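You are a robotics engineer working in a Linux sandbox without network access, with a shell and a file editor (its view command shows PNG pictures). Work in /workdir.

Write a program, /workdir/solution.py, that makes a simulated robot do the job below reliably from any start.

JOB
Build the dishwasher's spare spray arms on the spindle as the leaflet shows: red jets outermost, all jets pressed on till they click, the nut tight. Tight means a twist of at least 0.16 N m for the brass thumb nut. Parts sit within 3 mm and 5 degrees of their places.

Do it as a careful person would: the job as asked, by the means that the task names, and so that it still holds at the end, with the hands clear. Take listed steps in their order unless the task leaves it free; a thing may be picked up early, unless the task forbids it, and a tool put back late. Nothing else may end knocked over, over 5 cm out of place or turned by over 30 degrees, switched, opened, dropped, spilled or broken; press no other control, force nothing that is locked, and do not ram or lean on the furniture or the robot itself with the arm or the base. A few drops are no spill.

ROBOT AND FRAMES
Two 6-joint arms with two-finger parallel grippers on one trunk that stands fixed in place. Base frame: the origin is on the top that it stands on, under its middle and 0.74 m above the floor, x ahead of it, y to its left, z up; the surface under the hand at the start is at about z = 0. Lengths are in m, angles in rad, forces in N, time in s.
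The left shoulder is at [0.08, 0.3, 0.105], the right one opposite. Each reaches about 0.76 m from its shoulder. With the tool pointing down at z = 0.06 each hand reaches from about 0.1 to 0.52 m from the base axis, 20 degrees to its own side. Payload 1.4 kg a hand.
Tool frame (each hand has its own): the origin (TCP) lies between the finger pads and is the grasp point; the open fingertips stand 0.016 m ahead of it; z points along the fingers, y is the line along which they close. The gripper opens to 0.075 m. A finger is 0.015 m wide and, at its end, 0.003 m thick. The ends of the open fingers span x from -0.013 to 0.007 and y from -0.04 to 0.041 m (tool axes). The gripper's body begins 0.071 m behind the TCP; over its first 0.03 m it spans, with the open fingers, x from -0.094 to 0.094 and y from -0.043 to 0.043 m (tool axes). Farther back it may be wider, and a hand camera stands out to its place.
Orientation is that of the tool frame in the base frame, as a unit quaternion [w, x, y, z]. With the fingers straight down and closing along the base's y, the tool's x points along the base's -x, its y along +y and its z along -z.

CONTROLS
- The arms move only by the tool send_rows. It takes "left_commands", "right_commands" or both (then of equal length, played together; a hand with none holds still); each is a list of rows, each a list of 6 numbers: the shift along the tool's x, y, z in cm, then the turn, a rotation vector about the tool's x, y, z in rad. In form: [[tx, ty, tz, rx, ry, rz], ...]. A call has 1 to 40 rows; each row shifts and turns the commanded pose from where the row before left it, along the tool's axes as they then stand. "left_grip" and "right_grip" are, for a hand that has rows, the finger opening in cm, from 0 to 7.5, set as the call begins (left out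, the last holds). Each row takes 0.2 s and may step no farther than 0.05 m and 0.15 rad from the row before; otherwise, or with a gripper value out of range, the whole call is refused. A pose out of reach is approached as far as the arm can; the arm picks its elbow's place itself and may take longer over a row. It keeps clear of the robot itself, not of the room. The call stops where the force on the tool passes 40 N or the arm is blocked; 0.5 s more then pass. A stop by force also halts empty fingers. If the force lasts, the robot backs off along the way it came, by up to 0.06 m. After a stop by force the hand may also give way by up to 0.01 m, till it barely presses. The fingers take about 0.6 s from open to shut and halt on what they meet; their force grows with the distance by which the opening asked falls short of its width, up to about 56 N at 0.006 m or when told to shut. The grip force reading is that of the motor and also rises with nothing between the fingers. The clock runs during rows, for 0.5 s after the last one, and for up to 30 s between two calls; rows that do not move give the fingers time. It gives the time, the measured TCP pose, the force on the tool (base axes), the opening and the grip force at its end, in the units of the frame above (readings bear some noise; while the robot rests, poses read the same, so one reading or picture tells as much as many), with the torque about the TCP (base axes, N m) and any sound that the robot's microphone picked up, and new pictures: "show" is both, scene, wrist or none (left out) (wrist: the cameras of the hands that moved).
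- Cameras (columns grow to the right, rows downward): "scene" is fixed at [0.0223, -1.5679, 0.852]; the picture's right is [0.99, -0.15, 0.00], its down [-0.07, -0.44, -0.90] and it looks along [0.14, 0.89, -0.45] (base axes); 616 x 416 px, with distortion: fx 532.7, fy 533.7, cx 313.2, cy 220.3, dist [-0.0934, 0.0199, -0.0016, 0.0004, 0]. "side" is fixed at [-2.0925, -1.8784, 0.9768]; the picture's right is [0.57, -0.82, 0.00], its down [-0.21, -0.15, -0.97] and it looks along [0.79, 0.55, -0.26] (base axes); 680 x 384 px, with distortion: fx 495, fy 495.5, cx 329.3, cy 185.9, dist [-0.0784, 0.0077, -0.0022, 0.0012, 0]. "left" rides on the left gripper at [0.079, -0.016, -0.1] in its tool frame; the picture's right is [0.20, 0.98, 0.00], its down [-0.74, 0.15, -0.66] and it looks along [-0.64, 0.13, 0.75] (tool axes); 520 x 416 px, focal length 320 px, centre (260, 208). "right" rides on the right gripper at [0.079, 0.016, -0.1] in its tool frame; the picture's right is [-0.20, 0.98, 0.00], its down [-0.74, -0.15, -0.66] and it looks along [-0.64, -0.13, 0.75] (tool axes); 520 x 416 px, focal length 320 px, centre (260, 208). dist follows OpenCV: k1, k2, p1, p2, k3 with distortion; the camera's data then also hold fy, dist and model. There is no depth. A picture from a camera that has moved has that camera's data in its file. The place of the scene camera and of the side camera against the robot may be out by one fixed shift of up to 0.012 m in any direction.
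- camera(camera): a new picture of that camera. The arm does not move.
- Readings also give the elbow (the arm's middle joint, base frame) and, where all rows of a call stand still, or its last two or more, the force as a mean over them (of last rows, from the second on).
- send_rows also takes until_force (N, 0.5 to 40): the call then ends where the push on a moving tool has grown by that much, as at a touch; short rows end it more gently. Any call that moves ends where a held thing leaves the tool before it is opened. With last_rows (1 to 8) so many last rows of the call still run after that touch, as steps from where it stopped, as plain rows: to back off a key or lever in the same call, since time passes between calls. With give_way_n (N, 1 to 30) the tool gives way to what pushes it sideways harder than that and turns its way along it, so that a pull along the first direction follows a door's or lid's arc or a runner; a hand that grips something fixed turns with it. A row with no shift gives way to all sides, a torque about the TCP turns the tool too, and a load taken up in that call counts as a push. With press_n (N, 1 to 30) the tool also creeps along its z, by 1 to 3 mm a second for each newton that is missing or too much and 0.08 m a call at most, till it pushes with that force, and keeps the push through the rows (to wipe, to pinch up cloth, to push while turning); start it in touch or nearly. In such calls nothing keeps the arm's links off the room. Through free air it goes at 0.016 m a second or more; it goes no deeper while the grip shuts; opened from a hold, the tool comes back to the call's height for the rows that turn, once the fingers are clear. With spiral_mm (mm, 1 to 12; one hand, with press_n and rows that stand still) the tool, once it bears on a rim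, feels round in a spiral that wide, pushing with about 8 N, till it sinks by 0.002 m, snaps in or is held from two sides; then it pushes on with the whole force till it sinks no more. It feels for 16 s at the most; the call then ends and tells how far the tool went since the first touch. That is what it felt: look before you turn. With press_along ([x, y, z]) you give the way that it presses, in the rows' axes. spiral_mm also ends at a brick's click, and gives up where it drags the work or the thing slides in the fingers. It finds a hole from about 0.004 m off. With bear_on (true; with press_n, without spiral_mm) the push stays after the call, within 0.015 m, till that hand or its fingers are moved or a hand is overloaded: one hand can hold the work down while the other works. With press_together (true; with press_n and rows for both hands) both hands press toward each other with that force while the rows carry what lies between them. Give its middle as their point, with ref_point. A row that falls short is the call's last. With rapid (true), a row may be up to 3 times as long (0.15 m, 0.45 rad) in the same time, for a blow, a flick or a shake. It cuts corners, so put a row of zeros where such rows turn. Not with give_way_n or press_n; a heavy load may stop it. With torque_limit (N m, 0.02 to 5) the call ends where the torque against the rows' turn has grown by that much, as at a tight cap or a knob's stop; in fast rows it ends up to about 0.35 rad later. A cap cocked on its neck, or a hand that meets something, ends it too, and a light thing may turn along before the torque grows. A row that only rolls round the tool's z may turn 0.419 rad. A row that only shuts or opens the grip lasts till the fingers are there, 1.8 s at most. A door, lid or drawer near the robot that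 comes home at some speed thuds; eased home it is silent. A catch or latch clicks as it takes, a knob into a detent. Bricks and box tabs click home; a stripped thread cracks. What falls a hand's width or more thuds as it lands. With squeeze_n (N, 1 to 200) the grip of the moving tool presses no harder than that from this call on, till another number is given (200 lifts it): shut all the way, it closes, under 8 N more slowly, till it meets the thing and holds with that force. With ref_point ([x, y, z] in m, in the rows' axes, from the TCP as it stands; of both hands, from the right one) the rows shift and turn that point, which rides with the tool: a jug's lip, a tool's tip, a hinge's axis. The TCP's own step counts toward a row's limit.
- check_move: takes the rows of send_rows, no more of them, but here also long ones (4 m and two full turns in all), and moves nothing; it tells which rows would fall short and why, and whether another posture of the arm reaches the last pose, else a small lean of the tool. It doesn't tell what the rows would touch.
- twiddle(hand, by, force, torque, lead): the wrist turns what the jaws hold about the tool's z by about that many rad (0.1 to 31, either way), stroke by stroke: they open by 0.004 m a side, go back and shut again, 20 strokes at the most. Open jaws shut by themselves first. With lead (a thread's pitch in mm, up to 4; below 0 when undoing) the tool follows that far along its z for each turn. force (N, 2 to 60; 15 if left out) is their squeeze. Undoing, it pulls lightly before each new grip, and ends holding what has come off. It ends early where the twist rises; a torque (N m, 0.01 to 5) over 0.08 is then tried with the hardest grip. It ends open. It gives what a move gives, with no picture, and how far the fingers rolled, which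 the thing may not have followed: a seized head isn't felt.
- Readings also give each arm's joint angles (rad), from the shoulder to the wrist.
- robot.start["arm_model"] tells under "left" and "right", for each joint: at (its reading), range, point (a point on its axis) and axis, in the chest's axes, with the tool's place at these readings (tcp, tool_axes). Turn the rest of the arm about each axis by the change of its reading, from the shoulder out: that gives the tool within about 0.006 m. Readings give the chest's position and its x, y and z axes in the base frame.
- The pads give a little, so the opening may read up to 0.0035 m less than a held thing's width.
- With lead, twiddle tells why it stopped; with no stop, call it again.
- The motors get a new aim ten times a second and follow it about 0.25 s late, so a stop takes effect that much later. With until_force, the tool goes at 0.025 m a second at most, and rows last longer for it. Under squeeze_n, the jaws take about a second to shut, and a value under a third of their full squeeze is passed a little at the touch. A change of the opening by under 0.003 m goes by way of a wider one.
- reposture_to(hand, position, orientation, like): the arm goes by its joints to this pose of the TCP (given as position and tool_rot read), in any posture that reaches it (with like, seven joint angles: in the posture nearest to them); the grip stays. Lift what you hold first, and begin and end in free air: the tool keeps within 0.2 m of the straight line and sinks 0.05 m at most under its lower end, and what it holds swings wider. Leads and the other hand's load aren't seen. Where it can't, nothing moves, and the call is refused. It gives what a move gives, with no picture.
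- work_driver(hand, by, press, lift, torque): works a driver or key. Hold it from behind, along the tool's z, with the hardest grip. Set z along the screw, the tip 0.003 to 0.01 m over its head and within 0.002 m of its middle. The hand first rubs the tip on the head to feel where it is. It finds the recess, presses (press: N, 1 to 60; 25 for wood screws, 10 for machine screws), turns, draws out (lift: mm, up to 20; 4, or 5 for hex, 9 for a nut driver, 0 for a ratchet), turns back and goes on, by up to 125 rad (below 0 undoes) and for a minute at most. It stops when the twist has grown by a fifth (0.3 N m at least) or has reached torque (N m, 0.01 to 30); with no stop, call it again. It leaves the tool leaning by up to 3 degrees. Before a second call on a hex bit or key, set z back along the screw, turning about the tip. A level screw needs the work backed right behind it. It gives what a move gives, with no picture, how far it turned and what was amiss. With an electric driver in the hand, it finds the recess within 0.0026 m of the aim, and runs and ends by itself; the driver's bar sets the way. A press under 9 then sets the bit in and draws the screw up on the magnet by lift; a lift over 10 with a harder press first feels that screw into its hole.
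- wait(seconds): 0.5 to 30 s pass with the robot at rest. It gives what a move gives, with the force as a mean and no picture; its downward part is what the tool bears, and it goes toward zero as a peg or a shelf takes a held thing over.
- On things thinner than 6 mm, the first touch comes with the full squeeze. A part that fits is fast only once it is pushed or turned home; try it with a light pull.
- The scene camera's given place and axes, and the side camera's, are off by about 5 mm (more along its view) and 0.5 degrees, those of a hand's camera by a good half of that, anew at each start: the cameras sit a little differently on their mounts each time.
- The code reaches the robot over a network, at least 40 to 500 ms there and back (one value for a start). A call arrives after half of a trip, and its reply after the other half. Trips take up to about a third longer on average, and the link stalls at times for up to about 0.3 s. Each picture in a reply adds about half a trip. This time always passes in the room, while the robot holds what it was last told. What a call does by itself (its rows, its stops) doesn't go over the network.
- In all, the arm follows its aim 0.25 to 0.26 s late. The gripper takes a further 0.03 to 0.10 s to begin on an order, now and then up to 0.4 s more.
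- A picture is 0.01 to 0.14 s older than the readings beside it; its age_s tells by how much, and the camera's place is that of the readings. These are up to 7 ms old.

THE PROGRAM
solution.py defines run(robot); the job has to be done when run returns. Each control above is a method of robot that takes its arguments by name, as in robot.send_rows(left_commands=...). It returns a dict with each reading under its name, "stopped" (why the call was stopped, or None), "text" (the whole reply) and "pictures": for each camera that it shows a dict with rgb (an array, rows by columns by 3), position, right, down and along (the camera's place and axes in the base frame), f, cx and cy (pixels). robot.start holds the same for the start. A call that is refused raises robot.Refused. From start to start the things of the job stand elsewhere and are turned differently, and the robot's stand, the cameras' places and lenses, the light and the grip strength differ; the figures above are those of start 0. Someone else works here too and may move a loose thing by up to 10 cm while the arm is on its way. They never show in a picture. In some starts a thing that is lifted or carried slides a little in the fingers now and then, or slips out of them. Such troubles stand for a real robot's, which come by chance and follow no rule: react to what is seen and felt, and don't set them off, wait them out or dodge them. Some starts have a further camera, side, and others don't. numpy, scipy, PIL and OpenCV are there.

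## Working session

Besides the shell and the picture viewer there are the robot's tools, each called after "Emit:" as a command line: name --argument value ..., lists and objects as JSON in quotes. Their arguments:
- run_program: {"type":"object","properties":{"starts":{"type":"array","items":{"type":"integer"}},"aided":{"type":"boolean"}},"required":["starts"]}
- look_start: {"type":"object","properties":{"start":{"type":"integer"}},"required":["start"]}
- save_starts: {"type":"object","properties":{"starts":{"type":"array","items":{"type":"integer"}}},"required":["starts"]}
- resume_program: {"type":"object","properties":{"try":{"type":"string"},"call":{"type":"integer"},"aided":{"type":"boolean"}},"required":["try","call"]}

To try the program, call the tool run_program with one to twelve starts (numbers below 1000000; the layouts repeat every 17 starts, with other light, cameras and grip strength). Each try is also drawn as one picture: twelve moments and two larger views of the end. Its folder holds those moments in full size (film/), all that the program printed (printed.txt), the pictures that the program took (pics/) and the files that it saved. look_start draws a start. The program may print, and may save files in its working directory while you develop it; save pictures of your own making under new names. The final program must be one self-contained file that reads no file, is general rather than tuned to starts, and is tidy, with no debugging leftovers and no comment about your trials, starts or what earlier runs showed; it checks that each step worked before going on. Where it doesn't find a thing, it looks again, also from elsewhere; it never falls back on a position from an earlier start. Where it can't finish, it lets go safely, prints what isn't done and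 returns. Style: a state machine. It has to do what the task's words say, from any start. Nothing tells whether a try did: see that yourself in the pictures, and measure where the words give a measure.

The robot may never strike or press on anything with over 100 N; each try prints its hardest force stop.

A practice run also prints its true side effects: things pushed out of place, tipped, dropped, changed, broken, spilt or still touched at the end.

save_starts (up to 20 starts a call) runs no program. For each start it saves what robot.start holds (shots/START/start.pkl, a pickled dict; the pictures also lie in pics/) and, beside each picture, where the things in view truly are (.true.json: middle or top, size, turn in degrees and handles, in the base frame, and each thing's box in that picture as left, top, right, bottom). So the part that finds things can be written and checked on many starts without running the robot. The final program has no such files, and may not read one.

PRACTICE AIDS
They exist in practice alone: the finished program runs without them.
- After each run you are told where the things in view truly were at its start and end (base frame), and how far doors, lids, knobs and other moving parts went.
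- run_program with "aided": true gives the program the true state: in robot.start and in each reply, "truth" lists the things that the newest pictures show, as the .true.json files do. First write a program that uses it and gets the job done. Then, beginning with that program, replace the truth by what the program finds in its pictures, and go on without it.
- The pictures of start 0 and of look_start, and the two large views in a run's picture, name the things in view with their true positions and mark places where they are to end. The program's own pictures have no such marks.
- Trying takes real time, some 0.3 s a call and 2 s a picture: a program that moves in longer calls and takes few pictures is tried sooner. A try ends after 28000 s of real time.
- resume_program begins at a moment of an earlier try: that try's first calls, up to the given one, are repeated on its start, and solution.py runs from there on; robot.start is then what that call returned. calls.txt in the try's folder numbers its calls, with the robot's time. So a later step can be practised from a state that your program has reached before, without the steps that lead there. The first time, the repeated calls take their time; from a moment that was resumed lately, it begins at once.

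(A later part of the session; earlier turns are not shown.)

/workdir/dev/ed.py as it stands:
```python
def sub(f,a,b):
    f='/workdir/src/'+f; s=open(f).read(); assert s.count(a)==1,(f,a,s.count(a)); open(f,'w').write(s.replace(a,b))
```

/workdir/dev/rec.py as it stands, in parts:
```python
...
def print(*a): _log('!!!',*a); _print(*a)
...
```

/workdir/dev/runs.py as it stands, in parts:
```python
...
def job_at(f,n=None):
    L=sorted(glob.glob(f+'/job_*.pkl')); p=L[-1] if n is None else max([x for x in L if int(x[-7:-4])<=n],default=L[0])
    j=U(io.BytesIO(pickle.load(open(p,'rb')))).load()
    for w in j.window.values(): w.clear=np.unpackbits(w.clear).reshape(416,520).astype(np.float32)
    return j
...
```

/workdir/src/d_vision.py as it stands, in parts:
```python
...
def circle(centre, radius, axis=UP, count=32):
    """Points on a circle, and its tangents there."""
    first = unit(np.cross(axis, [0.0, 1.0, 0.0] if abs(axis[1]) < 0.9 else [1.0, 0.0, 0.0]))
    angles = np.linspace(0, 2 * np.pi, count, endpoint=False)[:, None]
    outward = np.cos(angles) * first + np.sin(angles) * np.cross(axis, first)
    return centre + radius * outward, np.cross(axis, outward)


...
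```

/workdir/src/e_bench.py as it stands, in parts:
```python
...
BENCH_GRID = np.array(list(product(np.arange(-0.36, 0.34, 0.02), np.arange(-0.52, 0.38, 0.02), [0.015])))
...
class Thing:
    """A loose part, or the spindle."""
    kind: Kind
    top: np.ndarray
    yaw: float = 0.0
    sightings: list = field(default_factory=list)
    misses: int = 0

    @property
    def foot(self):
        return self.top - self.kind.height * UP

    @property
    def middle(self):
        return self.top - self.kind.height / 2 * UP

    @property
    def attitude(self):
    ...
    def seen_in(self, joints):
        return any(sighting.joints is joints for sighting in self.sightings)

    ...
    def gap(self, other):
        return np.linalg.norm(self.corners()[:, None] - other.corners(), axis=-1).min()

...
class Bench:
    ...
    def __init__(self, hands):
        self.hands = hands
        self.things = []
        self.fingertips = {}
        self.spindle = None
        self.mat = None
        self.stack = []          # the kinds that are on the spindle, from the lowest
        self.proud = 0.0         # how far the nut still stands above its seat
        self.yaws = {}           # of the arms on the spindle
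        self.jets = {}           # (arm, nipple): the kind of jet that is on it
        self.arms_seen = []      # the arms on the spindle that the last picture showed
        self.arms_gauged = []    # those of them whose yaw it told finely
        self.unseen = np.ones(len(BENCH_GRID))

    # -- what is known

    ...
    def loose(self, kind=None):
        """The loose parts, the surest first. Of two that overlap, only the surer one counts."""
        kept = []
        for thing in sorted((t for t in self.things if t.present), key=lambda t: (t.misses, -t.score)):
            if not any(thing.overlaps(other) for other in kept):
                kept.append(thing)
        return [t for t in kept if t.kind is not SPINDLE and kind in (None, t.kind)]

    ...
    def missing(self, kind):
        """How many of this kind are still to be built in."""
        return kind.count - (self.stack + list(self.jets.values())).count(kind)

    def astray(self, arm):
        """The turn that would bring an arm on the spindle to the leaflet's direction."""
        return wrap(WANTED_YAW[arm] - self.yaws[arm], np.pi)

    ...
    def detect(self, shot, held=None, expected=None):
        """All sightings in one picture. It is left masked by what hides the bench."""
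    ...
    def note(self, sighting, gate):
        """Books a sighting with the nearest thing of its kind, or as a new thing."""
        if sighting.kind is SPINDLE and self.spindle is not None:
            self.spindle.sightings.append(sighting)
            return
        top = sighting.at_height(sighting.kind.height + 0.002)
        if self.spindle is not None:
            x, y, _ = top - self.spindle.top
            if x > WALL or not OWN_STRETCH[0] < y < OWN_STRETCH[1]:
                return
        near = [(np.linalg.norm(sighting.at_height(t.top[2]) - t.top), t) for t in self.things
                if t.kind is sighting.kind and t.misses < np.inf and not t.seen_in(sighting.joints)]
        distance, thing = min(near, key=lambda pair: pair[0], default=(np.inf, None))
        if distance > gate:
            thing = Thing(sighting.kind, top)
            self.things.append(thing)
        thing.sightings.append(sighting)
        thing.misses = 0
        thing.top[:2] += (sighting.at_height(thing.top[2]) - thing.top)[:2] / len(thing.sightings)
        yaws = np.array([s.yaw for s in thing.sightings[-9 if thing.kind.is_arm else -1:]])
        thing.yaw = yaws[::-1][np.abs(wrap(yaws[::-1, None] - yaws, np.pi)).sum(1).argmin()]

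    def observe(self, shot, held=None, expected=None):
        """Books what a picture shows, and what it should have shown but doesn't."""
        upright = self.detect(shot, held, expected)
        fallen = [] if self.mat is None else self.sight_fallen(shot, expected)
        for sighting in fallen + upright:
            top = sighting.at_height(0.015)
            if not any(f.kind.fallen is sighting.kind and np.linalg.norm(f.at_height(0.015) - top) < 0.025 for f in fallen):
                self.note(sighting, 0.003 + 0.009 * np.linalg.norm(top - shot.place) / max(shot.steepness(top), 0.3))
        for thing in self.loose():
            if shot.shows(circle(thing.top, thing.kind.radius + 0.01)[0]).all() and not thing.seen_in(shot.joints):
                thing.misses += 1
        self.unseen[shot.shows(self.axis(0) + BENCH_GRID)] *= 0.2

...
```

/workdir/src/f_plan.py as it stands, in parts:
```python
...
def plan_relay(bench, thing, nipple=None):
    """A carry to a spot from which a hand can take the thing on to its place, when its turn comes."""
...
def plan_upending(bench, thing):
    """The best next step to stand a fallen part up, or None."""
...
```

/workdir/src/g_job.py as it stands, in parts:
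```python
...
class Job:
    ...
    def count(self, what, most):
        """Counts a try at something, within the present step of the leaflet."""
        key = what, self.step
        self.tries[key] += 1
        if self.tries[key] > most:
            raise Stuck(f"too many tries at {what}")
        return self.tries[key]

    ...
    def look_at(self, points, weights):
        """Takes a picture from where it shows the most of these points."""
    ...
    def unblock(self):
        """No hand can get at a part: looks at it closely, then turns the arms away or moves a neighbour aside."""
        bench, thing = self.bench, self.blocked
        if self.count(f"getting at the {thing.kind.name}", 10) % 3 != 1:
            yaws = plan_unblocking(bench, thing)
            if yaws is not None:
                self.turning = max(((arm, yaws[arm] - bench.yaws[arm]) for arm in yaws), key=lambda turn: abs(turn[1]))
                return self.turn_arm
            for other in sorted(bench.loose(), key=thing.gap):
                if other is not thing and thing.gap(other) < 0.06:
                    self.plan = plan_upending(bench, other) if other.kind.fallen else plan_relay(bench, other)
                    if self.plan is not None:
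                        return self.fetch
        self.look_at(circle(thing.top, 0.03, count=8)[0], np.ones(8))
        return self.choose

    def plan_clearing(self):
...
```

Emit:
run_program --starts '[125,126,127,128,129,130,131,132,133,134,135,136]' --aided true

```text
start 125: the program ran to its end; ended at 1428 s after 520 calls; force stops 0; side effects: none; picture: runs/042_start125/film.png
truly, at the start (base frame, m): slide ring middle [0.326, 0.078, 0.008], turned -149.0 degrees; wide wash arm middle [0.256, -0.036, 0.016], turned 87.0 degrees; spacer bush middle [0.506, -0.249, 0.011], turned -103.0 degrees; thin rinse arm middle [0.17, -0.495, 0.012], turned -111.0 degrees; brass thumb nut middle [0.55, -0.564, 0.008], turned 133.0 degrees; wash jet middle [0.157, -0.196, 0.008], turned -81.0 degrees; wash jet middle [0.291, -0.296, 0.011], turned 83.0 degrees; drive jet middle [0.455, -0.219, 0.011], turned 115.0 degrees; rinse jet middle [0.428, -0.593, 0.011], turned 28.0 degrees; rinse jet middle [0.406, -0.505, 0.011], turned 45.0 degrees; top rail middle [0.369, 0.295, 0.009], turned 0.0 degrees; top rail middle [0.369, 0.243, 0.009], turned 0.0 degrees; push pin middle [0.409, 0.185, 0.024], turned -90.0 degrees; push pin middle [0.359, 0.185, 0.024], turned -90.0 degrees; rack tag middle [0.474, 0.195, 0.02], turned -90.0 degrees; rack tag middle [0.474, 0.153, 0.02], turned -90.0 degrees
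truly, at the end (base frame, m): slide ring middle [0.389, -0.26, 0.034], turned 135.0 degrees; wide wash arm middle [0.389, -0.26, 0.051], turned 90.0 degrees; spacer bush middle [0.389, -0.26, 0.072], turned -42.0 degrees; thin rinse arm middle [0.389, -0.26, 0.09], turned 1.0 degrees; brass thumb nut middle [0.389, -0.26, 0.107], turned -145.0 degrees; wash jet middle [0.389, -0.353, 0.064], turned -162.0 degrees; wash jet middle [0.389, -0.205, 0.064], turned 15.0 degrees; wash jet middle [0.389, -0.315, 0.064], turned 74.0 degrees; wash jet middle [0.389, -0.167, 0.064], turned 103.0 degrees; drive jet middle [0.389, -0.129, 0.064], turned -114.0 degrees; drive jet middle [0.389, -0.391, 0.064], turned 16.0 degrees; rinse jet middle [0.451, -0.259, 0.101], turned -43.0 degrees; rinse jet middle [0.501, -0.259, 0.101], turned 64.0 degrees; shot glass rack middle [0.369, 0.47, 0.033], turned -90.0 degrees; long divider middle [0.369, 0.645, 0.03], turned 0.0 degrees; top rail middle [0.369, 0.295, 0.009], turned 0.0 degrees
done
clock 1428.4 cpu 109 calls 520

start 126: the program ran to its end; ended at 1851 s after 655 calls; force stops 0; side effects: none; picture: runs/042_start126/film.png
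truly, at the start (base frame, m): wide wash arm middle [0.272, 0.207, 0.016], turned -91.0 degrees; spacer bush middle [0.453, 0.038, 0.011], turned 87.0 degrees; thin rinse arm middle [0.179, -0.183, 0.01], turned 83.0 degrees; brass thumb nut middle [0.346, -0.183, 0.011], turned 103.0 degrees; wash jet middle [0.354, 0.397, 0.008], turned 36.0 degrees; wash jet middle [0.411, 0.385, 0.011], turned -75.0 degrees; wash jet middle [0.468, 0.223, 0.011], turned 13.0 degrees; wash jet middle [0.412, 0.317, 0.011], turned -11.0 degrees; drive jet middle [0.369, 0.191, 0.011], turned -172.0 degrees; drive jet middle [0.159, 0.206, 0.008], turned 126.0 degrees; rinse jet middle [0.417, -0.085, 0.011], turned -53.0 degrees; rinse jet middle [0.376, -0.015, 0.011], turned 54.0 degrees; rinse jet middle [0.358, 0.097, 0.011], turned 117.0 degrees; rack tag middle [0.474, 0.453, 0.02], turned -90.0 degrees; push pin middle [0.409, 0.485, 0.024], turned -90.0 degrees; push pin middle [0.359, 0.485, 0.024], turned -90.0 degrees
truly, at the end (base frame, m): wide wash arm middle [0.389, 0.04, 0.051], turned -90.0 degrees; spacer bush middle [0.389, 0.04, 0.072], turned 18.0 degrees; thin rinse arm middle [0.389, 0.04, 0.09], turned 180.0 degrees; brass thumb nut middle [0.389, 0.04, 0.107], turned 163.0 degrees; wash jet middle [0.389, 0.133, 0.064], turned 29.0 degrees; wash jet middle [0.389, -0.053, 0.064], turned -110.0 degrees; wash jet middle [0.389, -0.015, 0.064], turned -76.0 degrees; wash jet middle [0.389, 0.095, 0.064], turned -100.0 degrees; drive jet middle [0.389, -0.091, 0.064], turned -163.0 degrees; drive jet middle [0.388, 0.171, 0.064], turned 29.0 degrees; rinse jet middle [0.327, 0.04, 0.101], turned 13.0 degrees; rinse jet middle [0.451, 0.04, 0.101],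 turned 51.0 degrees; rinse jet middle [0.277, 0.04, 0.101], turned 146.0 degrees; rinse jet middle [0.501, 0.04, 0.101], turned 139.0 degrees; face gasket middle [0.179, -0.575, 0.014], turned -90.0 degrees; spray face middle [0.269, -0.57, 0.008], turned -90.0 degrees
done
clock 1851.4 cpu 165 calls 655

start 127: the program ran to its end; ended at 1720 s after 624 calls; force stops 0; side effects: none; picture: runs/042_start127/film.png
truly, at the start (base frame, m): slide ring middle [0.502, -0.012, 0.008], turned -77.0 degrees; wide wash arm middle [0.185, 0.0, 0.015], turned -66.0 degrees; spacer bush middle [0.359, -0.258, 0.011], turned -64.0 degrees; thin rinse arm middle [0.252, -0.365, 0.013], turned 91.0 degrees; brass thumb nut middle [0.401, -0.336, 0.011], turned -117.0 degrees; wash jet middle [0.454, -0.209, 0.011], turned 125.0 degrees; wash jet middle [0.434, -0.259, 0.011], turned 98.0 degrees; wash jet middle [0.468, -0.158, 0.011], turned 98.0 degrees; wash jet middle [0.301, -0.153, 0.011], turned -157.0 degrees; drive jet middle [0.382, -0.008, 0.011], turned -132.0 degrees; drive jet middle [0.501, 0.084, 0.011], turned 171.0 degrees; rinse jet middle [0.369, -0.401, 0.011], turned 105.0 degrees; rinse jet middle [0.207, -0.414, 0.009], turned 126.0 degrees; rinse jet middle [0.457, -0.044, 0.011], turned 67.0 degrees; rinse jet middle [0.354, -0.503, 0.011], turned 41.0 degrees; push pin middle [0.409, 0.285, 0.024], turned -90.0 degrees
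truly, at the end (base frame, m): slide ring middle [0.389, -0.16, 0.034], turned -77.0 degrees; wide wash arm middle [0.389, -0.16, 0.051], turned -90.0 degrees; spacer bush middle [0.389, -0.16, 0.072], turned -33.0 degrees; thin rinse arm middle [0.389, -0.16, 0.09], turned 180.0 degrees; brass thumb nut middle [0.389, -0.16, 0.107], turned -147.0 degrees; wash jet middle [0.389, -0.215, 0.064], turned -144.0 degrees; wash jet middle [0.388, -0.253, 0.064], turned -169.0 degrees; wash jet middle [0.39, -0.067, 0.064], turned 136.0 degrees; wash jet middle [0.39, -0.105, 0.064], turned -128.0 degrees; drive jet middle [0.388, -0.291, 0.064], turned -115.0 degrees; drive jet middle [0.39, -0.029, 0.064], turned 119.0 degrees; rinse jet middle [0.277, -0.16, 0.101], turned 127.0 degrees; rinse jet middle [0.501, -0.16, 0.101], turned -163.0 degrees; rinse jet middle [0.451, -0.16, 0.101], turned 58.0 degrees; rinse jet middle [0.327, -0.16, 0.101], turned 61.0 degrees; push pin middle [0.259, 0.285, 0.024], turned -90.0 degrees
the wide wash arm isn't where it was
done
clock 1720.3 cpu 153 calls 624

start 128: the program ran to its end; ended at 2253 s after 799 calls; force stops 0; side effects: none; picture: runs/042_start128/film.png
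truly, at the start (base frame, m): slide ring middle [0.454, 0.255, 0.008], turned 77.0 degrees; wide wash arm middle [0.14, 0.075, 0.013], turned -96.0 degrees; spacer bush middle [0.503, -0.366, 0.011], turned 35.0 degrees; thin rinse arm middle [0.508, -0.31, 0.013], turned -177.0 degrees; brass thumb nut middle [0.297, -0.047, 0.011], turned -104.0 degrees; wash jet middle [0.317, 0.088, 0.011], turned -45.0 degrees; wash jet middle [0.505, 0.083, 0.011], turned 117.0 degrees; wash jet middle [0.527, 0.22, 0.01], turned 12.0 degrees; wash jet middle [0.507, -0.084, 0.011], turned -112.0 degrees; drive jet middle [0.382, 0.014, 0.011], turned 24.0 degrees; drive jet middle [0.5, -0.126, 0.011], turned 40.0 degrees; rinse jet middle [0.367, -0.237, 0.011], turned 134.0 degrees; rinse jet middle [0.34, -0.171, 0.011], turned -174.0 degrees; rinse jet middle [0.231, -0.303, 0.011], turned 158.0 degrees; rinse jet middle [0.169, -0.264, 0.008], turned -123.0 degrees; push pin middle [0.409, 0.385, 0.024], turned -90.0 degrees
truly, at the end (base frame, m): slide ring middle [0.389, -0.06, 0.034], turned 26.0 degrees; wide wash arm middle [0.389, -0.06, 0.051], turned -90.0 degrees; spacer bush middle [0.389, -0.06, 0.072], turned 66.0 degrees; thin rinse arm middle [0.389, -0.06, 0.09], turned 179.0 degrees; brass thumb nut middle [0.389, -0.06, 0.107], turned -66.0 degrees; wash jet middle [0.39, -0.153, 0.064], turned -30.0 degrees; wash jet middle [0.389, -0.005, 0.064], turned 80.0 degrees; wash jet middle [0.389, 0.033, 0.064], turned 28.0 degrees; wash jet middle [0.389, -0.115, 0.064], turned -95.0 degrees; drive jet middle [0.388, 0.071, 0.064], turned -11.0 degrees; drive jet middle [0.39, -0.191, 0.064], turned 57.0 degrees; rinse jet middle [0.451, -0.06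, 0.101], turned 82.0 degrees; rinse jet middle [0.327, -0.059, 0.101], turned -174.0 degrees; rinse jet middle [0.277, -0.059, 0.101], turned -161.0 degrees; rinse jet middle [0.501, -0.061, 0.101], turned -20.0 degrees; push pin middle [0.259, 0.385, 0.024], turned -90.0 degrees
the yellow rinse jet didn't click
the nipple isn't where it was
done
clock 2253.2 cpu 169 calls 799

start 129: the program ran to its end; ended at 1901 s after 645 calls; force stops 0; side effects: none; picture: runs/042_start129/film.png
truly, at the start (base frame, m): slide ring middle [0.388, 0.088, 0.008], turned 34.0 degrees; wide wash arm middle [0.185, 0.033, 0.015], turned 127.0 degrees; spacer bush middle [0.455, -0.157, 0.011], turned 171.0 degrees; thin rinse arm middle [0.253, -0.25, 0.013], turned -170.0 degrees; brass thumb nut middle [0.329, -0.502, 0.011], turned -18.0 degrees; wash jet middle [0.469, -0.024, 0.011], turned -90.0 degrees; wash jet middle [0.504, -0.253, 0.011], turned -161.0 degrees; wash jet middle [0.411, 0.01, 0.011], turned 167.0 degrees; drive jet middle [0.42, -0.231, 0.011], turned 155.0 degrees; drive jet middle [0.488, 0.163, 0.011], turned -93.0 degrees; rinse jet middle [0.44, -0.301, 0.011], turned -178.0 degrees; rinse jet middle [0.273, -0.485, 0.011], turned 9.0 degrees; rinse jet middle [0.399, -0.492, 0.011], turned -155.0 degrees; push pin middle [0.409, 0.285, 0.024], turned -90.0 degrees; push pin middle [0.359, 0.285, 0.024], turned -90.0 degrees; rack tag middle [0.474, 0.295, 0.02], turned -90.0 degrees
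truly, at the end (base frame, m): slide ring middle [0.389, -0.16, 0.034], turned -3.0 degrees; wide wash arm middle [0.389, -0.16, 0.051], turned 90.0 degrees; spacer bush middle [0.389, -0.16, 0.072], turned -150.0 degrees; thin rinse arm middle [0.389, -0.16, 0.09], turned 180.0 degrees; brass thumb nut middle [0.389, -0.16, 0.107], turned 64.0 degrees; wash jet middle [0.389, -0.105, 0.064], turned -15.0 degrees; wash jet middle [0.389, -0.215, 0.064], turned -136.0 degrees; wash jet middle [0.389, -0.067, 0.064], turned -156.0 degrees; wash jet middle [0.388, -0.253, 0.064], turned -120.0 degrees; drive jet middle [0.388, -0.291, 0.064], turned -86.0 degrees; drive jet middle [0.39, -0.029, 0.064], turned -176.0 degrees; rinse jet middle [0.277, -0.159, 0.101], turned -166.0 degrees; rinse jet middle [0.501, -0.161, 0.101], turned 33.0 degrees; top rail middle [0.369, 0.395, 0.009], turned 0.0 degrees; top rail middle [0.369, 0.343, 0.009], turned 0.0 degrees; shot glass rack middle [0.369, 0.57, 0.033], turned -90.0 degrees
the red drive jet isn't where it was
done
clock 1901.2 cpu 151 calls 645

start 130: the program ran to its end; ended at 541 s after 181 calls; force stops 0; side effects: none; picture: runs/042_start130/film.png
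truly, at the start (base frame, m): slide ring middle [0.448, -0.124, 0.008], turned 106.0 degrees; wide wash arm middle [0.185, -0.117, 0.016], turned -163.0 degrees; spacer bush middle [0.344, -0.315, 0.011], turned 48.0 degrees; thin rinse arm middle [0.185, -0.482, 0.012], turned 62.0 degrees; brass thumb nut middle [0.495, -0.526, 0.011], turned -77.0 degrees; wash jet middle [0.391, -0.157, 0.011], turned 94.0 degrees; wash jet middle [0.387, 0.088, 0.01], turned 71.0 degrees; wash jet middle [0.456, -0.285, 0.011], turned 154.0 degrees; wash jet middle [0.431, 0.071, 0.011], turned -165.0 degrees; drive jet middle [0.472, -0.186, 0.011], turned 29.0 degrees; rinse jet middle [0.265, -0.313, 0.011], turned 177.0 degrees; rinse jet middle [0.306, -0.566, 0.011], turned -9.0 degrees; rinse jet middle [0.379, -0.445, 0.011], turned 68.0 degrees; rinse jet middle [0.395, -0.368, 0.011], turned -52.0 degrees; top rail middle [0.369, 0.295, 0.009], turned 0.0 degrees; top rail middle [0.369, 0.243, 0.009], turned 0.0 degrees
truly, at the end (base frame, m): slide ring middle [0.389, -0.26, 0.034], turned 98.0 degrees; wide wash arm middle [0.253, -0.125, 0.016], turned -161.0 degrees; spacer bush middle [0.344, -0.315, 0.011], turned 48.0 degrees; thin rinse arm middle [0.185, -0.482, 0.012], turned 62.0 degrees; brass thumb nut middle [0.495, -0.526, 0.011], turned -77.0 degrees; wash jet middle [0.238, 0.02, 0.011], turned 86.0 degrees; wash jet middle [0.387, 0.088, 0.01], turned 71.0 degrees; wash jet middle [0.456, -0.285, 0.011], turned 154.0 degrees; wash jet middle [0.431, 0.071, 0.011], turned -165.0 degrees; drive jet middle [0.472, -0.186, 0.011], turned 29.0 degrees; rinse jet middle [0.265, -0.313, 0.011], turned 177.0 degrees; rinse jet middle [0.306, -0.566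, 0.011], turned -9.0 degrees; rinse jet middle [0.379, -0.445, 0.011], turned 68.0 degrees; rinse jet middle [0.262, -0.029, 0.011], turned -13.0 degrees; shot glass rack middle [0.369, 0.47, 0.033], turned -90.0 degrees; long divider middle [0.369, 0.645, 0.03], turned 0.0 degrees
can't go on: too many tries at getting at the wide wash arm
not done: wide wash arm, blue wash jet, red drive jet, spacer bush, thin rinse arm, yellow rinse jet, brass thumb nut, tightening the nut
clock 541.3 cpu 149 calls 181

start 131: the program ran to its end; ended at 1808 s after 601 calls; force stops 0; side effects: none; picture: runs/042_start131/film.png
truly, at the start (base frame, m): slide ring middle [0.377, 0.481, 0.008], turned 108.0 degrees; wide wash arm middle [0.165, 0.165, 0.013], turned -83.0 degrees; spacer bush middle [0.498, -0.026, 0.011], turned -81.0 degrees; thin rinse arm middle [0.438, -0.054, 0.013], turned 88.0 degrees; brass thumb nut middle [0.337, 0.215, 0.011], turned 66.0 degrees; wash jet middle [0.387, 0.263, 0.011], turned -7.0 degrees; wash jet middle [0.424, 0.368, 0.011], turned -4.0 degrees; drive jet middle [0.484, 0.32, 0.011], turned 166.0 degrees; rinse jet middle [0.459, 0.174, 0.011], turned -114.0 degrees; rubber bumper middle [0.369, -0.475, 0.016], turned -90.0 degrees; spray face middle [0.269, -0.47, 0.008], turned -90.0 degrees; spray arm set leaflet middle [0.636, 0.14, 0.133], turned -90.0 degrees; rack tag middle [0.474, 0.553, 0.02], turned -90.0 degrees; face gasket middle [0.179, -0.475, 0.014], turned -90.0 degrees; rack tag middle [0.474, 0.595, 0.02], turned -90.0 degrees; top rail middle [0.369, 0.643, 0.009], turned 0.0 degrees
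truly, at the end (base frame, m): wide wash arm middle [0.389, 0.14, 0.051], turned -90.0 degrees; spacer bush middle [0.389, 0.14, 0.072], turned -48.0 degrees; thin rinse arm middle [0.389, 0.14, 0.09], turned -180.0 degrees; brass thumb nut middle [0.389, 0.14, 0.107], turned 97.0 degrees; wash jet middle [0.39, 0.233, 0.064], turned -104.0 degrees; wash jet middle [0.388, 0.047, 0.064], turned 58.0 degrees; wash jet middle [0.389, 0.085, 0.064], turned -135.0 degrees; wash jet middle [0.389, 0.195, 0.064], turned -117.0 degrees; drive jet middle [0.39, 0.271, 0.064], turned 25.0 degrees; drive jet middle [0.388, 0.009, 0.064], turned 75.0 degrees; rinse jet middle [0.451, 0.14, 0.101], turned 105.0 degrees; rinse jet middle [0.327, 0.139, 0.101], turned -169.0 degrees; rinse jet middle [0.501, 0.14, 0.101], turned -24.0 degrees; rinse jet middle [0.277, 0.139, 0.101], turned -120.0 degrees; face gasket middle [0.179, -0.475, 0.014], turned -90.0 degrees; spray face middle [0.269, -0.47, 0.008], turned -90.0 degrees
done
clock 1807.7 cpu 139 calls 601

start 132: the program ran to its end; ended at 1861 s after 630 calls; force stops 0; side effects: none; picture: runs/042_start132/film.png
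truly, at the start (base frame, m): slide ring middle [0.367, 0.334, 0.008], turned 62.0 degrees; wide wash arm middle [0.13, 0.115, 0.015], turned 3.0 degrees; thin rinse arm middle [0.152, -0.087, 0.013], turned 2.0 degrees; brass thumb nut middle [0.255, -0.023, 0.011], turned -176.0 degrees; wash jet middle [0.497, 0.27, 0.008], turned 132.0 degrees; wash jet middle [0.408, 0.268, 0.011], turned -126.0 degrees; drive jet middle [0.313, 0.053, 0.011], turned 101.0 degrees; rinse jet middle [0.478, -0.274, 0.009], turned 28.0 degrees; rack tag middle [0.424, 0.403, 0.02], turned -90.0 degrees; push pin middle [0.359, 0.435, 0.024], turned -90.0 degrees; rack tag middle [0.424, 0.445, 0.02], turned -90.0 degrees; top rail middle [0.319, 0.493, 0.009], turned 0.0 degrees; top rail middle [0.319, 0.545, 0.009], turned 0.0 degrees; spray arm set leaflet middle [0.586, -0.01, 0.133], turned -90.0 degrees; rubber bumper middle [0.319, -0.625, 0.016], turned -90.0 degrees; spray face middle [0.219, -0.62, 0.008], turned -90.0 degrees
truly, at the end (base frame, m): wide wash arm middle [0.339, -0.01, 0.051], turned 90.0 degrees; thin rinse arm middle [0.339, -0.01, 0.09], turned -1.0 degrees; brass thumb nut middle [0.339, -0.01, 0.107], turned 26.0 degrees; wash jet middle [0.339, -0.065, 0.064], turned 140.0 degrees; wash jet middle [0.339, 0.083, 0.064], turned -24.0 degrees; wash jet middle [0.339, 0.045, 0.064], turned -15.0 degrees; wash jet middle [0.339, -0.103, 0.064], turned 165.0 degrees; drive jet middle [0.338, -0.141, 0.064], turned 108.0 degrees; drive jet middle [0.339, 0.121, 0.064], turned -17.0 degrees; rinse jet middle [0.227, -0.009, 0.101], turned 167.0 degrees; rinse jet middle [0.277, -0.01, 0.101], turned 78.0 degrees; top rail middle [0.319, 0.493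, 0.009], turned 0.0 degrees; top rail middle [0.319, 0.545, 0.009], turned 0.0 degrees; spray face middle [0.219, -0.62, 0.008], turned -90.0 degrees; face gasket middle [0.129, -0.625, 0.014], turned -90.0 degrees; rubber bumper middle [0.319, -0.625, 0.016], turned -90.0 degrees
done
clock 1860.9 cpu 154 calls 630

start 133: the program ran to its end; ended at 1996 s after 618 calls; force stops 0; side effects: none; picture: runs/042_start133/film.png
truly, at the start (base frame, m): slide ring middle [0.418, -0.002, 0.008], turned 135.0 degrees; wide wash arm middle [0.236, 0.106, 0.016], turned 2.0 degrees; spacer bush middle [0.151, -0.15, 0.008], turned 16.0 degrees; thin rinse arm middle [0.367, -0.121, 0.013], turned -176.0 degrees; brass thumb nut middle [0.334, -0.218, 0.011], turned -57.0 degrees; wash jet middle [0.356, 0.012, 0.011], turned 21.0 degrees; wash jet middle [0.23, -0.182, 0.011], turned -24.0 degrees; wash jet middle [0.423, 0.227, 0.011], turned 139.0 degrees; drive jet middle [0.314, 0.028, 0.011], turned -82.0 degrees; rinse jet middle [0.547, -0.295, 0.008], turned 107.0 degrees; rinse jet middle [0.264, -0.252, 0.011], turned -45.0 degrees; rinse jet middle [0.504, -0.205, 0.011], turned 104.0 degrees; rinse jet middle [0.504, -0.43, 0.008], turned 103.0 degrees; push pin middle [0.409, 0.385, 0.024], turned -90.0 degrees; push pin middle [0.359, 0.385, 0.024], turned -90.0 degrees; rack tag middle [0.474, 0.353, 0.02], turned -90.0 degrees
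truly, at the end (base frame, m): wide wash arm middle [0.389, -0.06, 0.051], turned 90.0 degrees; spacer bush middle [0.389, -0.06, 0.072], turned 32.0 degrees; thin rinse arm middle [0.389, -0.06, 0.09], turned 179.0 degrees; brass thumb nut middle [0.389, -0.06, 0.107], turned -4.0 degrees; wash jet middle [0.389, 0.033, 0.064], turned 95.0 degrees; wash jet middle [0.389, -0.153, 0.064], turned 66.0 degrees; wash jet middle [0.389, -0.115, 0.064], turned -173.0 degrees; wash jet middle [0.389, -0.005, 0.064], turned 138.0 degrees; drive jet middle [0.389, 0.071, 0.064], turned 102.0 degrees; drive jet middle [0.389, -0.191, 0.064], turned -81.0 degrees; rinse jet middle [0.501, -0.061, 0.101], turned 46.0 degrees; rinse jet middle [0.277, -0.059, 0.101], turned -41.0 degrees; rinse jet middle [0.451, -0.061, 0.101], turned 67.0 degrees; top rail middle [0.369, 0.495, 0.009], turned 0.0 degrees; face gasket middle [0.179, -0.675, 0.014], turned -90.0 degrees; spray face middle [0.269, -0.67, 0.008], turned -90.0 degrees
the blue wash jet isn't where it was
the yellow rinse jet didn't click
done
clock 1995.8 cpu 133 calls 618

start 134: the program ran to its end; ended at 1596 s after 561 calls; force stops 0; side effects: none; picture: runs/042_start134/film.png
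truly, at the start (base frame, m): slide ring middle [0.378, 0.195, 0.008], turned 144.0 degrees; wide wash arm middle [0.177, 0.202, 0.016], turned -77.0 degrees; spacer bush middle [0.209, 0.01, 0.011], turned 6.0 degrees; thin rinse arm middle [0.127, -0.134, 0.012], turned -21.0 degrees; brass thumb nut middle [0.388, -0.244, 0.011], turned -33.0 degrees; wash jet middle [0.374, 0.386, 0.011], turned -14.0 degrees; wash jet middle [0.489, 0.337, 0.008], turned -23.0 degrees; drive jet middle [0.377, 0.25, 0.011], turned -115.0 degrees; drive jet middle [0.356, 0.432, 0.011], turned 11.0 degrees; rack tag middle [0.424, 0.503, 0.02], turned -90.0 degrees; rubber bumper middle [0.319, -0.525, 0.016], turned -90.0 degrees; rack tag middle [0.424, 0.545, 0.02], turned -90.0 degrees; spray arm set leaflet middle [0.586, 0.09, 0.133], turned -90.0 degrees; spray face middle [0.219, -0.52, 0.008], turned -90.0 degrees; top rail middle [0.319, 0.593, 0.009], turned 0.0 degrees; face gasket middle [0.129, -0.525, 0.014], turned -90.0 degrees
truly, at the end (base frame, m): wide wash arm middle [0.339, 0.09, 0.051], turned -90.0 degrees; thin rinse arm middle [0.339, 0.09, 0.09], turned 0.0 degrees; brass thumb nut middle [0.339, 0.09, 0.107], turned 60.0 degrees; rinse jet middle [0.401, 0.09, 0.101], turned 49.0 degrees; rinse jet middle [0.451, 0.09, 0.101], turned -38.0 degrees; spray face middle [0.219, -0.52, 0.008], turned -90.0 degrees; face gasket middle [0.129, -0.525, 0.014], turned -90.0 degrees; rubber bumper middle [0.319, -0.525, 0.016], turned -90.0 degrees; top rail middle [0.319, 0.593, 0.009], turned 0.0 degrees; top rail middle [0.319, 0.645, 0.009], turned 0.0 degrees; rack tag middle [0.424, 0.503, 0.02], turned -90.0 degrees; rack tag middle [0.424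, 0.545, 0.02], turned -90.0 degrees; shot glass rack middle [0.319, 0.82, 0.033], turned -90.0 degrees; spray valve leaflet middle [0.508, -0.725, 0.133], turned -90.0 degrees; squeeze lever middle [0.354, -0.853, 0.009], turned -90.0 degrees
done
clock 1595.6 cpu 137 calls 561

start 135: the program ran to its end; ended at 1615 s after 582 calls; force stops 0; side effects: none; picture: runs/042_start135/film.png
truly, at the start (base frame, m): slide ring middle [0.455, 0.02, 0.008], turned -131.0 degrees; wide wash arm middle [0.161, 0.242, 0.013], turned 97.0 degrees; spacer bush middle [0.337, -0.216, 0.011], turned -140.0 degrees; thin rinse arm middle [0.183, -0.151, 0.01], turned -87.0 degrees; brass thumb nut middle [0.284, -0.035, 0.011], turned 156.0 degrees; wash jet middle [0.419, 0.23, 0.011], turned -150.0 degrees; rinse jet middle [0.478, -0.166, 0.011], turned 170.0 degrees; rack tag middle [0.474, 0.453, 0.02], turned -90.0 degrees; push pin middle [0.409, 0.485, 0.024], turned -90.0 degrees; rack tag middle [0.474, 0.495, 0.02], turned -90.0 degrees; top rail middle [0.369, 0.543, 0.009], turned 0.0 degrees; rubber bumper middle [0.369, -0.575, 0.016], turned -90.0 degrees; top rail middle [0.369, 0.595, 0.009], turned 0.0 degrees; spray face middle [0.269, -0.57, 0.008], turned -90.0 degrees; spray arm set leaflet middle [0.636, 0.04, 0.133], turned -90.0 degrees; face gasket middle [0.179, -0.575, 0.014], turned -90.0 degrees
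truly, at the end (base frame, m): slide ring middle [0.389, 0.04, 0.034], turned -177.0 degrees; wide wash arm middle [0.389, 0.04, 0.051], turned 90.0 degrees; spacer bush middle [0.389, 0.04, 0.072], turned -134.0 degrees; thin rinse arm middle [0.389, 0.04, 0.09], turned 1.0 degrees; brass thumb nut middle [0.389, 0.04, 0.107], turned -129.0 degrees; wash jet middle [0.389, 0.095, 0.064], turned 74.0 degrees; wash jet middle [0.389, 0.133, 0.064], turned -90.0 degrees; wash jet middle [0.389, -0.053, 0.064], turned 29.0 degrees; wash jet middle [0.389, -0.015, 0.064], turned 53.0 degrees; drive jet middle [0.389, 0.171, 0.064], turned -145.0 degrees; drive jet middle [0.389, -0.091, 0.064], turned -166.0 degrees; rinse jet middle [0.501, 0.041, 0.101], turned 1.0 degrees; rinse jet middle [0.277, 0.039, 0.101], turned 177.0 degrees; rinse jet middle [0.451, 0.041, 0.101], turned 156.0 degrees; rinse jet middle [0.327, 0.04, 0.101], turned 137.0 degrees; face gasket middle [0.179, -0.575, 0.014], turned -90.0 degrees
the blue wash jet isn't where it was
done
clock 1614.5 cpu 140 calls 582

start 136: the program ran to its end; ended at 1615 s after 566 calls; force stops 0; side effects: none; picture: runs/042_start136/film.png
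truly, at the start (base frame, m): slide ring middle [0.399, 0.206, 0.008], turned -128.0 degrees; wide wash arm middle [0.215, 0.001, 0.016], turned 159.0 degrees; spacer bush middle [0.489, -0.436, 0.008], turned 86.0 degrees; thin rinse arm middle [0.17, -0.227, 0.013], turned -94.0 degrees; brass thumb nut middle [0.356, -0.238, 0.011], turned 13.0 degrees; wash jet middle [0.301, 0.184, 0.011], turned 164.0 degrees; wash jet middle [0.439, 0.008, 0.011], turned -169.0 degrees; wash jet middle [0.406, 0.092, 0.011], turned -116.0 degrees; wash jet middle [0.426, -0.176, 0.011], turned 172.0 degrees; drive jet middle [0.472, 0.143, 0.011], turned 143.0 degrees; drive jet middle [0.421, -0.125, 0.011], turned -151.0 degrees; rinse jet middle [0.431, -0.079, 0.011], turned 98.0 degrees; rinse jet middle [0.331, -0.417, 0.011], turned 180.0 degrees; rinse jet middle [0.282, -0.39, 0.011], turned -10.0 degrees; rack tag middle [0.424, 0.303, 0.02], turned -90.0 degrees; push pin middle [0.359, 0.335, 0.024], turned -90.0 degrees
truly, at the end (base frame, m): slide ring middle [0.339, -0.11, 0.034], turned 165.0 degrees; wide wash arm middle [0.339, -0.11, 0.051], turned 89.0 degrees; spacer bush middle [0.339, -0.11, 0.072], turned 129.0 degrees; thin rinse arm middle [0.339, -0.11, 0.09], turned 180.0 degrees; brass thumb nut middle [0.339, -0.11, 0.107], turned 65.0 degrees; wash jet middle [0.34, -0.055, 0.064], turned 95.0 degrees; wash jet middle [0.338, -0.165, 0.064], turned -165.0 degrees; wash jet middle [0.34, -0.017, 0.064], turned -154.0 degrees; wash jet middle [0.338, -0.203, 0.064], turned -107.0 degrees; drive jet middle [0.34, 0.021, 0.064], turned -21.0 degrees; drive jet middle [0.338, -0.241, 0.064], turned -127.0 degrees; rinse jet middle [0.277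, -0.11, 0.101], turned 70.0 degrees; rinse jet middle [0.401, -0.111, 0.101], turned 157.0 degrees; rinse jet middle [0.227, -0.11, 0.101], turned 159.0 degrees; rinse jet middle [0.451, -0.111, 0.101], turned 36.0 degrees; push pin middle [0.209, 0.335, 0.024], turned -90.0 degrees
done
clock 1615.3 cpu 132 calls 566
```

```bash
cd /workdir; cp -r src bak/src_042; grep -v settle runs/042_start130/log.txt | cut -c1-260 | tail -90
```

```text
#0 t=0 cpu=1 SURVEY
#81 t=147 cpu=36 CHOOSE
   plan slide ring right cost 0.8 tilt 0.30 open 48 at [ 448.9 -123.5   12. ] yaw 22 -> [ 391.2 -260.2   29. ] 
#81 t=147 cpu=36 FETCH
      look #85 spindle [] arms [] new []
    true-believed [-0.8 -0.4  0.6] tilt 0 yaw 106.0
#85 t=188 cpu=38 GRASP
      held #90 shift [ 0.5 -0.   0.5] foot [ 3.  -0.  19.9] w 32.6 true-believed [-0.8 -0.7  1.2] tilt 0 yaw 106.0
#90 t=204 cpu=38 CARRY
      look #96 spindle [(array([-0.7, -0.1]), 0.78)] arms [] new []
      held #96 shift [-0.2 -0.1 -0.4] foot [ 2.8 -0.1 19.5] w 32.6 true-believed [-1.9 -0.4 -0.2] tilt 0 yaw 98.0
      goal shift [-0.6 -0.1 -0.3] 
#96 t=219 cpu=39 THREAD
#103 t=250 cpu=39 CHECK_STACK
      look #104 spindle [(array([0.2, 0.6]), 0.91)] arms [] new []
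#104 t=250 cpu=39 CHOOSE
   plan blue wash jet right cost 0.9 tilt 0.15 open 32 at [ 392.5 -156.9   18. ] yaw 37 -> [239.6  20.7   3. ] aside
#104 t=250 cpu=43 FETCH
      look #108 spindle [(array([0.1, 0.1]), 0.92)] arms [] new []
    true-believed [-1.5 -0.2  0.5] tilt 0 yaw 94.0
#108 t=263 cpu=44 GRASP
      held #114 shift [ 0.2 -0.1  0.3] foot [ 2.2 -0.1 20.8] w 16.8 true-believed [-2.   0.7  0.8] tilt 0 yaw 94.0
#114 t=283 cpu=44 CARRY
      look #119 spindle [] arms [] new []
      held #119 shift [ 0.  -0.   0.1] foot [ 2.2 -0.1 20.9] w 16.8 true-believed [-0.3  0.6  0.4] tilt 0 yaw 87.0
#119 t=294 cpu=45 PUT_DOWN
      look #123 spindle [] arms [] new [('blue wash jet', array([238.7,  19.1,  18. ]))]
#123 t=306 cpu=46 CHOOSE
   plan yellow rinse jet right cost 0.9 tilt 0.15 open 28 at [ 398.1 -368.2   18. ] yaw 345 -> [264.6 -29.3   3. ] aside
#123 t=306 cpu=55 FETCH
      look #128 spindle [] arms [] new []
    true-believed [-3.   0.6  0.5] tilt 0 yaw -52.0
#128 t=330 cpu=57 GRASP
      held #135 shift [-0.3 -0.2 -0.4] foot [ 0.8 -0.2 19.5] w 12.4 true-believed [-3.1  1.9  1.1] tilt 0 yaw -57.0
#135 t=355 cpu=57 CARRY
      look #141 spindle [] arms [] new [('wide wash arm', array([ 255.1, -126.2,   29. ]))]
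      held #141 shift [-0.   0.  -0.1] foot [ 0.7 -0.1 19.4] w 12.4 true-believed [-2.5  0.6  0. ] tilt 1 yaw -12.0
#141 t=372 cpu=58 PUT_DOWN
      look #146 spindle [] arms [] new [('yellow rinse jet', array([264.3, -30.8,  18. ]))]
#146 t=388 cpu=59 CHOOSE
#146 t=388 cpu=68 UNBLOCK
      look #150 spindle [] arms [] new []
#150 t=404 cpu=69 CHOOSE
#150 t=404 cpu=74 UNBLOCK
      look #153 spindle [(array([-3.2, -0.8]), 0.85)] arms [] new []
#153 t=418 cpu=79 CHOOSE
#153 t=418 cpu=84 UNBLOCK
      look #156 spindle [] arms [] new []
#156 t=433 cpu=89 CHOOSE
#156 t=433 cpu=94 UNBLOCK
      look #159 spindle [] arms [] new []
#159 t=442 cpu=94 CHOOSE
#159 t=442 cpu=99 UNBLOCK
      look #162 spindle [(array([ 0.6, -0.4]), 0.88)] arms [] new []
#162 t=458 cpu=104 CHOOSE
#162 t=458 cpu=109 UNBLOCK
      look #165 spindle [(array([-0.6, -0.8]), 0.83)] arms [] new []
#165 t=476 cpu=114 CHOOSE
#165 t=476 cpu=119 UNBLOCK
      look #168 spindle [(array([-1.3, -0.1]), 0.92)] arms [] new []
#168 t=487 cpu=120 CHOOSE
#168 t=487 cpu=124 UNBLOCK
      look #171 spindle [] arms [] new []
#171 t=501 cpu=129 CHOOSE
#171 t=501 cpu=134 UNBLOCK
      look #174 spindle [(array([-0.5, -0.9]), 0.88)] arms [] new []
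#174 t=517 cpu=139 CHOOSE
#174 t=517 cpu=143 UNBLOCK
      look #177 spindle [] arms [] new []
#177 t=526 cpu=145 CHOOSE
#177 t=526 cpu=149 UNBLOCK
!!! can't go on: too many tries at getting at the wide wash arm
#177 t=526 cpu=149 GIVE_UP
!!! not done: wide wash arm, blue wash jet, red drive jet, spacer bush, thin rinse arm, yellow rinse jet, brass thumb nut, tightening the nut
```

View /workdir/runs/042_start130/film.png

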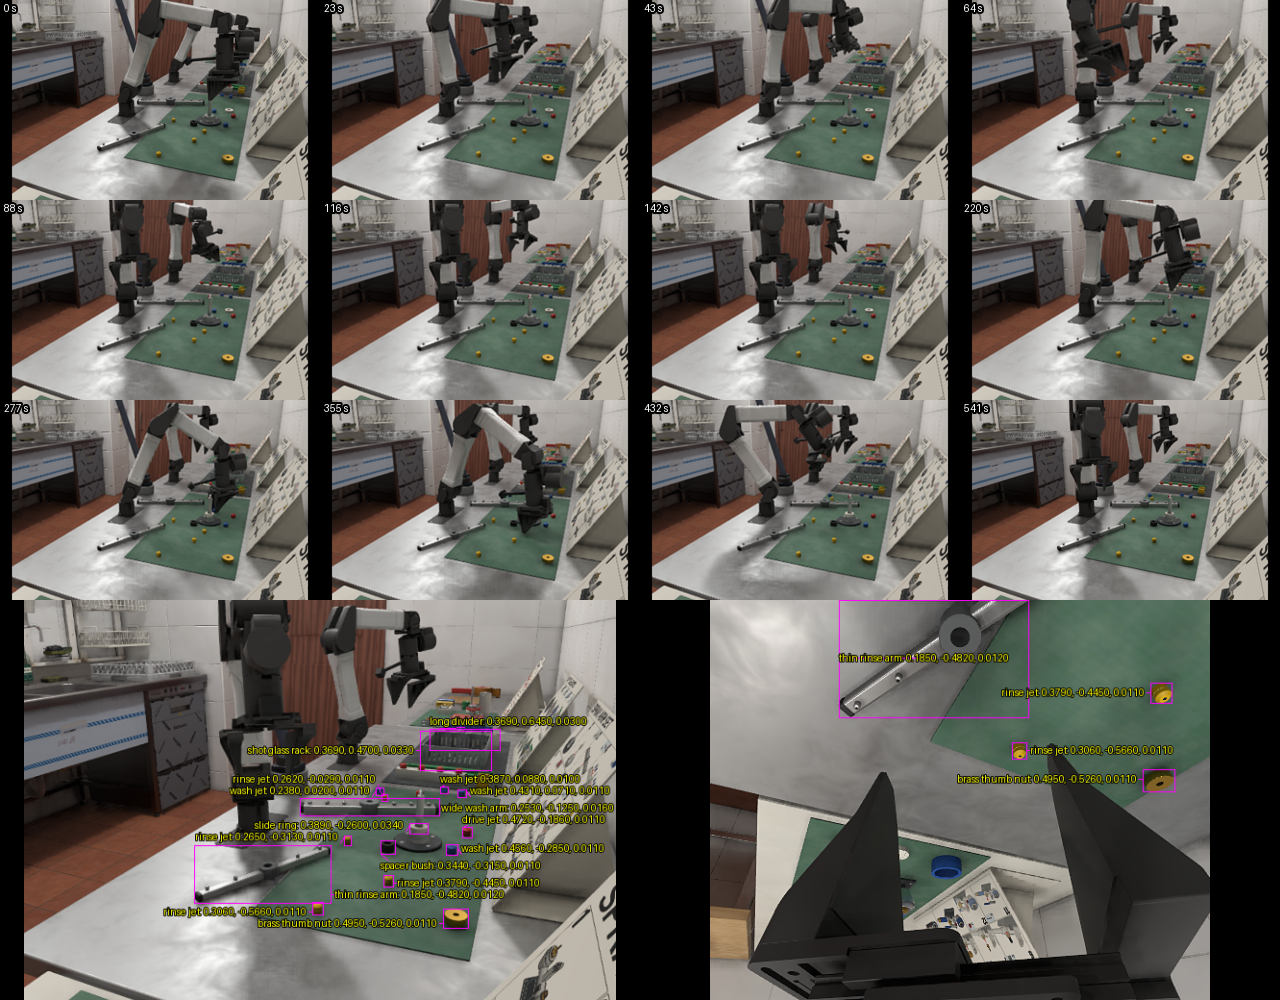

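```bash
cd /workdir; python3 - <<'E'
import sys; sys.path.insert(0,'dev')
from runs import *
for n in (123,146,177):
    j=job_at('runs/042_start130',n); b=j.bench
    print(n,[(t.kind.name,t.top*1e3,round(np.degrees(t.yaw)),len(t.sightings),t.misses,t.present,t in b.loose()) for t in b.things if t.kind.is_arm])
E
```

```text
123 [('wide wash arm', array([ 186.54, -119.01,   28.18]), 17, 6, 0, True, True), ('thin rinse arm', array([ 189.03, -484.63,   20.99]), 62, 4, 0, True, True)]
146 [('wide wash arm', array([ 186.38, -119.09,   28.37]), 17, 6, 0, True, True), ('thin rinse arm', array([ 188.79, -484.77,   21.06]), 62, 4, 0, True, True), ('wide wash arm', array([ 255.21, -126.31,   29.01]), 19, 2, 0, True, True)]
177 [('wide wash arm', array([ 186.35, -118.97,   28.37]), 17, 6, 1, True, True), ('thin rinse arm', array([ 189.13, -485.13,   21.04]), 62, 4, 0, True, True), ('wide wash arm', array([ 254.94, -125.89,   29.01]), 19, 12, 0, True, True)]
```

```bash
cd /workdir; python3 - <<'E'
import sys; sys.path.insert(0,'dev')
from ed import sub
sub('e_bench.py','''    misses: int = 0

''','''    misses: int = 0
    last_seen: int = 0       # the number of that picture

''')
sub('e_bench.py','''        self.unseen = np.ones(len(BENCH_GRID))
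''','''        self.unseen = np.ones(len(BENCH_GRID))
        self.pictures = 0
''')
sub('e_bench.py','''    def astray(self, arm):''','''    def surplus(self, kind):
        """Whether the map has more loose parts of this kind than there are, as after one was moved."""
        return len(self.loose(kind)) > self.missing(kind.fallen or kind)

    def astray(self, arm):''')
sub('e_bench.py','''        thing.misses = 0
        thing.top[:2]''','''        thing.misses, thing.last_seen = 0, self.pictures
        thing.top[:2]''')
sub('e_bench.py','''        upright = self.detect(shot, held, expected)
''','''        self.pictures += 1
        upright = self.detect(shot, held, expected)
''')
sub('e_bench.py','''                thing.misses += 1
''','''                thing.misses += 1 + self.surplus(thing.kind)
''')
sub('g_job.py','''        """No hand can get at a part: looks at it closely, then turns the arms away or moves a neighbour aside."""
        bench, thing = self.bench, self.blocked
        if self.count(f"getting at the {thing.kind.name}", 10) % 3 != 1:
''','''        """No hand can get at a part: looks at it closely, then turns the arms away or moves a neighbour aside.
        If neither helps, it looks whether the neighbours are still there."""
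        bench, thing = self.bench, self.blocked
        suspect = thing
        if self.count(f"getting at the {thing.kind.name}", 13) % 3 != 1:
''')
sub('g_job.py','''            for other in sorted(bench.loose(), key=thing.gap):
                if other is not thing and thing.gap(other) < 0.06:
                    self.plan = plan_upending(bench, other) if other.kind.fallen else plan_relay(bench, other)
                    if self.plan is not None:
                        return self.fetch
        self.look_at(circle(thing.top, 0.03, count=8)[0], np.ones(8))
        return self.choose
''','''            near = [other for other in sorted(bench.loose(), key=thing.gap) if other is not thing and thing.gap(other) < 0.06]
            for other in near:
                self.plan = plan_upending(bench, other) if other.kind.fallen else plan_relay(bench, other)
                if self.plan is not None:
                    return self.fetch
            suspect = min(near, key=lambda other: other.last_seen, default=thing)
        shot = self.look_at(circle(suspect.top, 0.03, count=8)[0], np.ones(8))
        if suspect.present and not suspect.seen_in(shot.joints) and bench.surplus(suspect.kind):
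            suspect.misses += 1
        return self.choose
''')
E
grep -n "misses" src/*.py
```

```text
src/e_bench.py:46:    misses: int = 0
src/e_bench.py:66:        return self.misses < min(2, len(self.sightings))
src/e_bench.py:138:        for thing in sorted((t for t in self.things if t.present), key=lambda t: (t.misses, -t.score)):
src/e_bench.py:147:                other.misses = np.inf
src/e_bench.py:241:                    thing.misses = np.inf
src/e_bench.py:322:                if t.kind is sighting.kind and t.misses < np.inf and not t.seen_in(sighting.joints)]
src/e_bench.py:328:        thing.misses, thing.last_seen = 0, self.pictures
src/e_bench.py:344:                thing.misses += 1 + self.surplus(thing.kind)
src/g_job.py:293:            suspect.misses += 1
src/g_job.py:319:        if thing.misses == np.inf:
```

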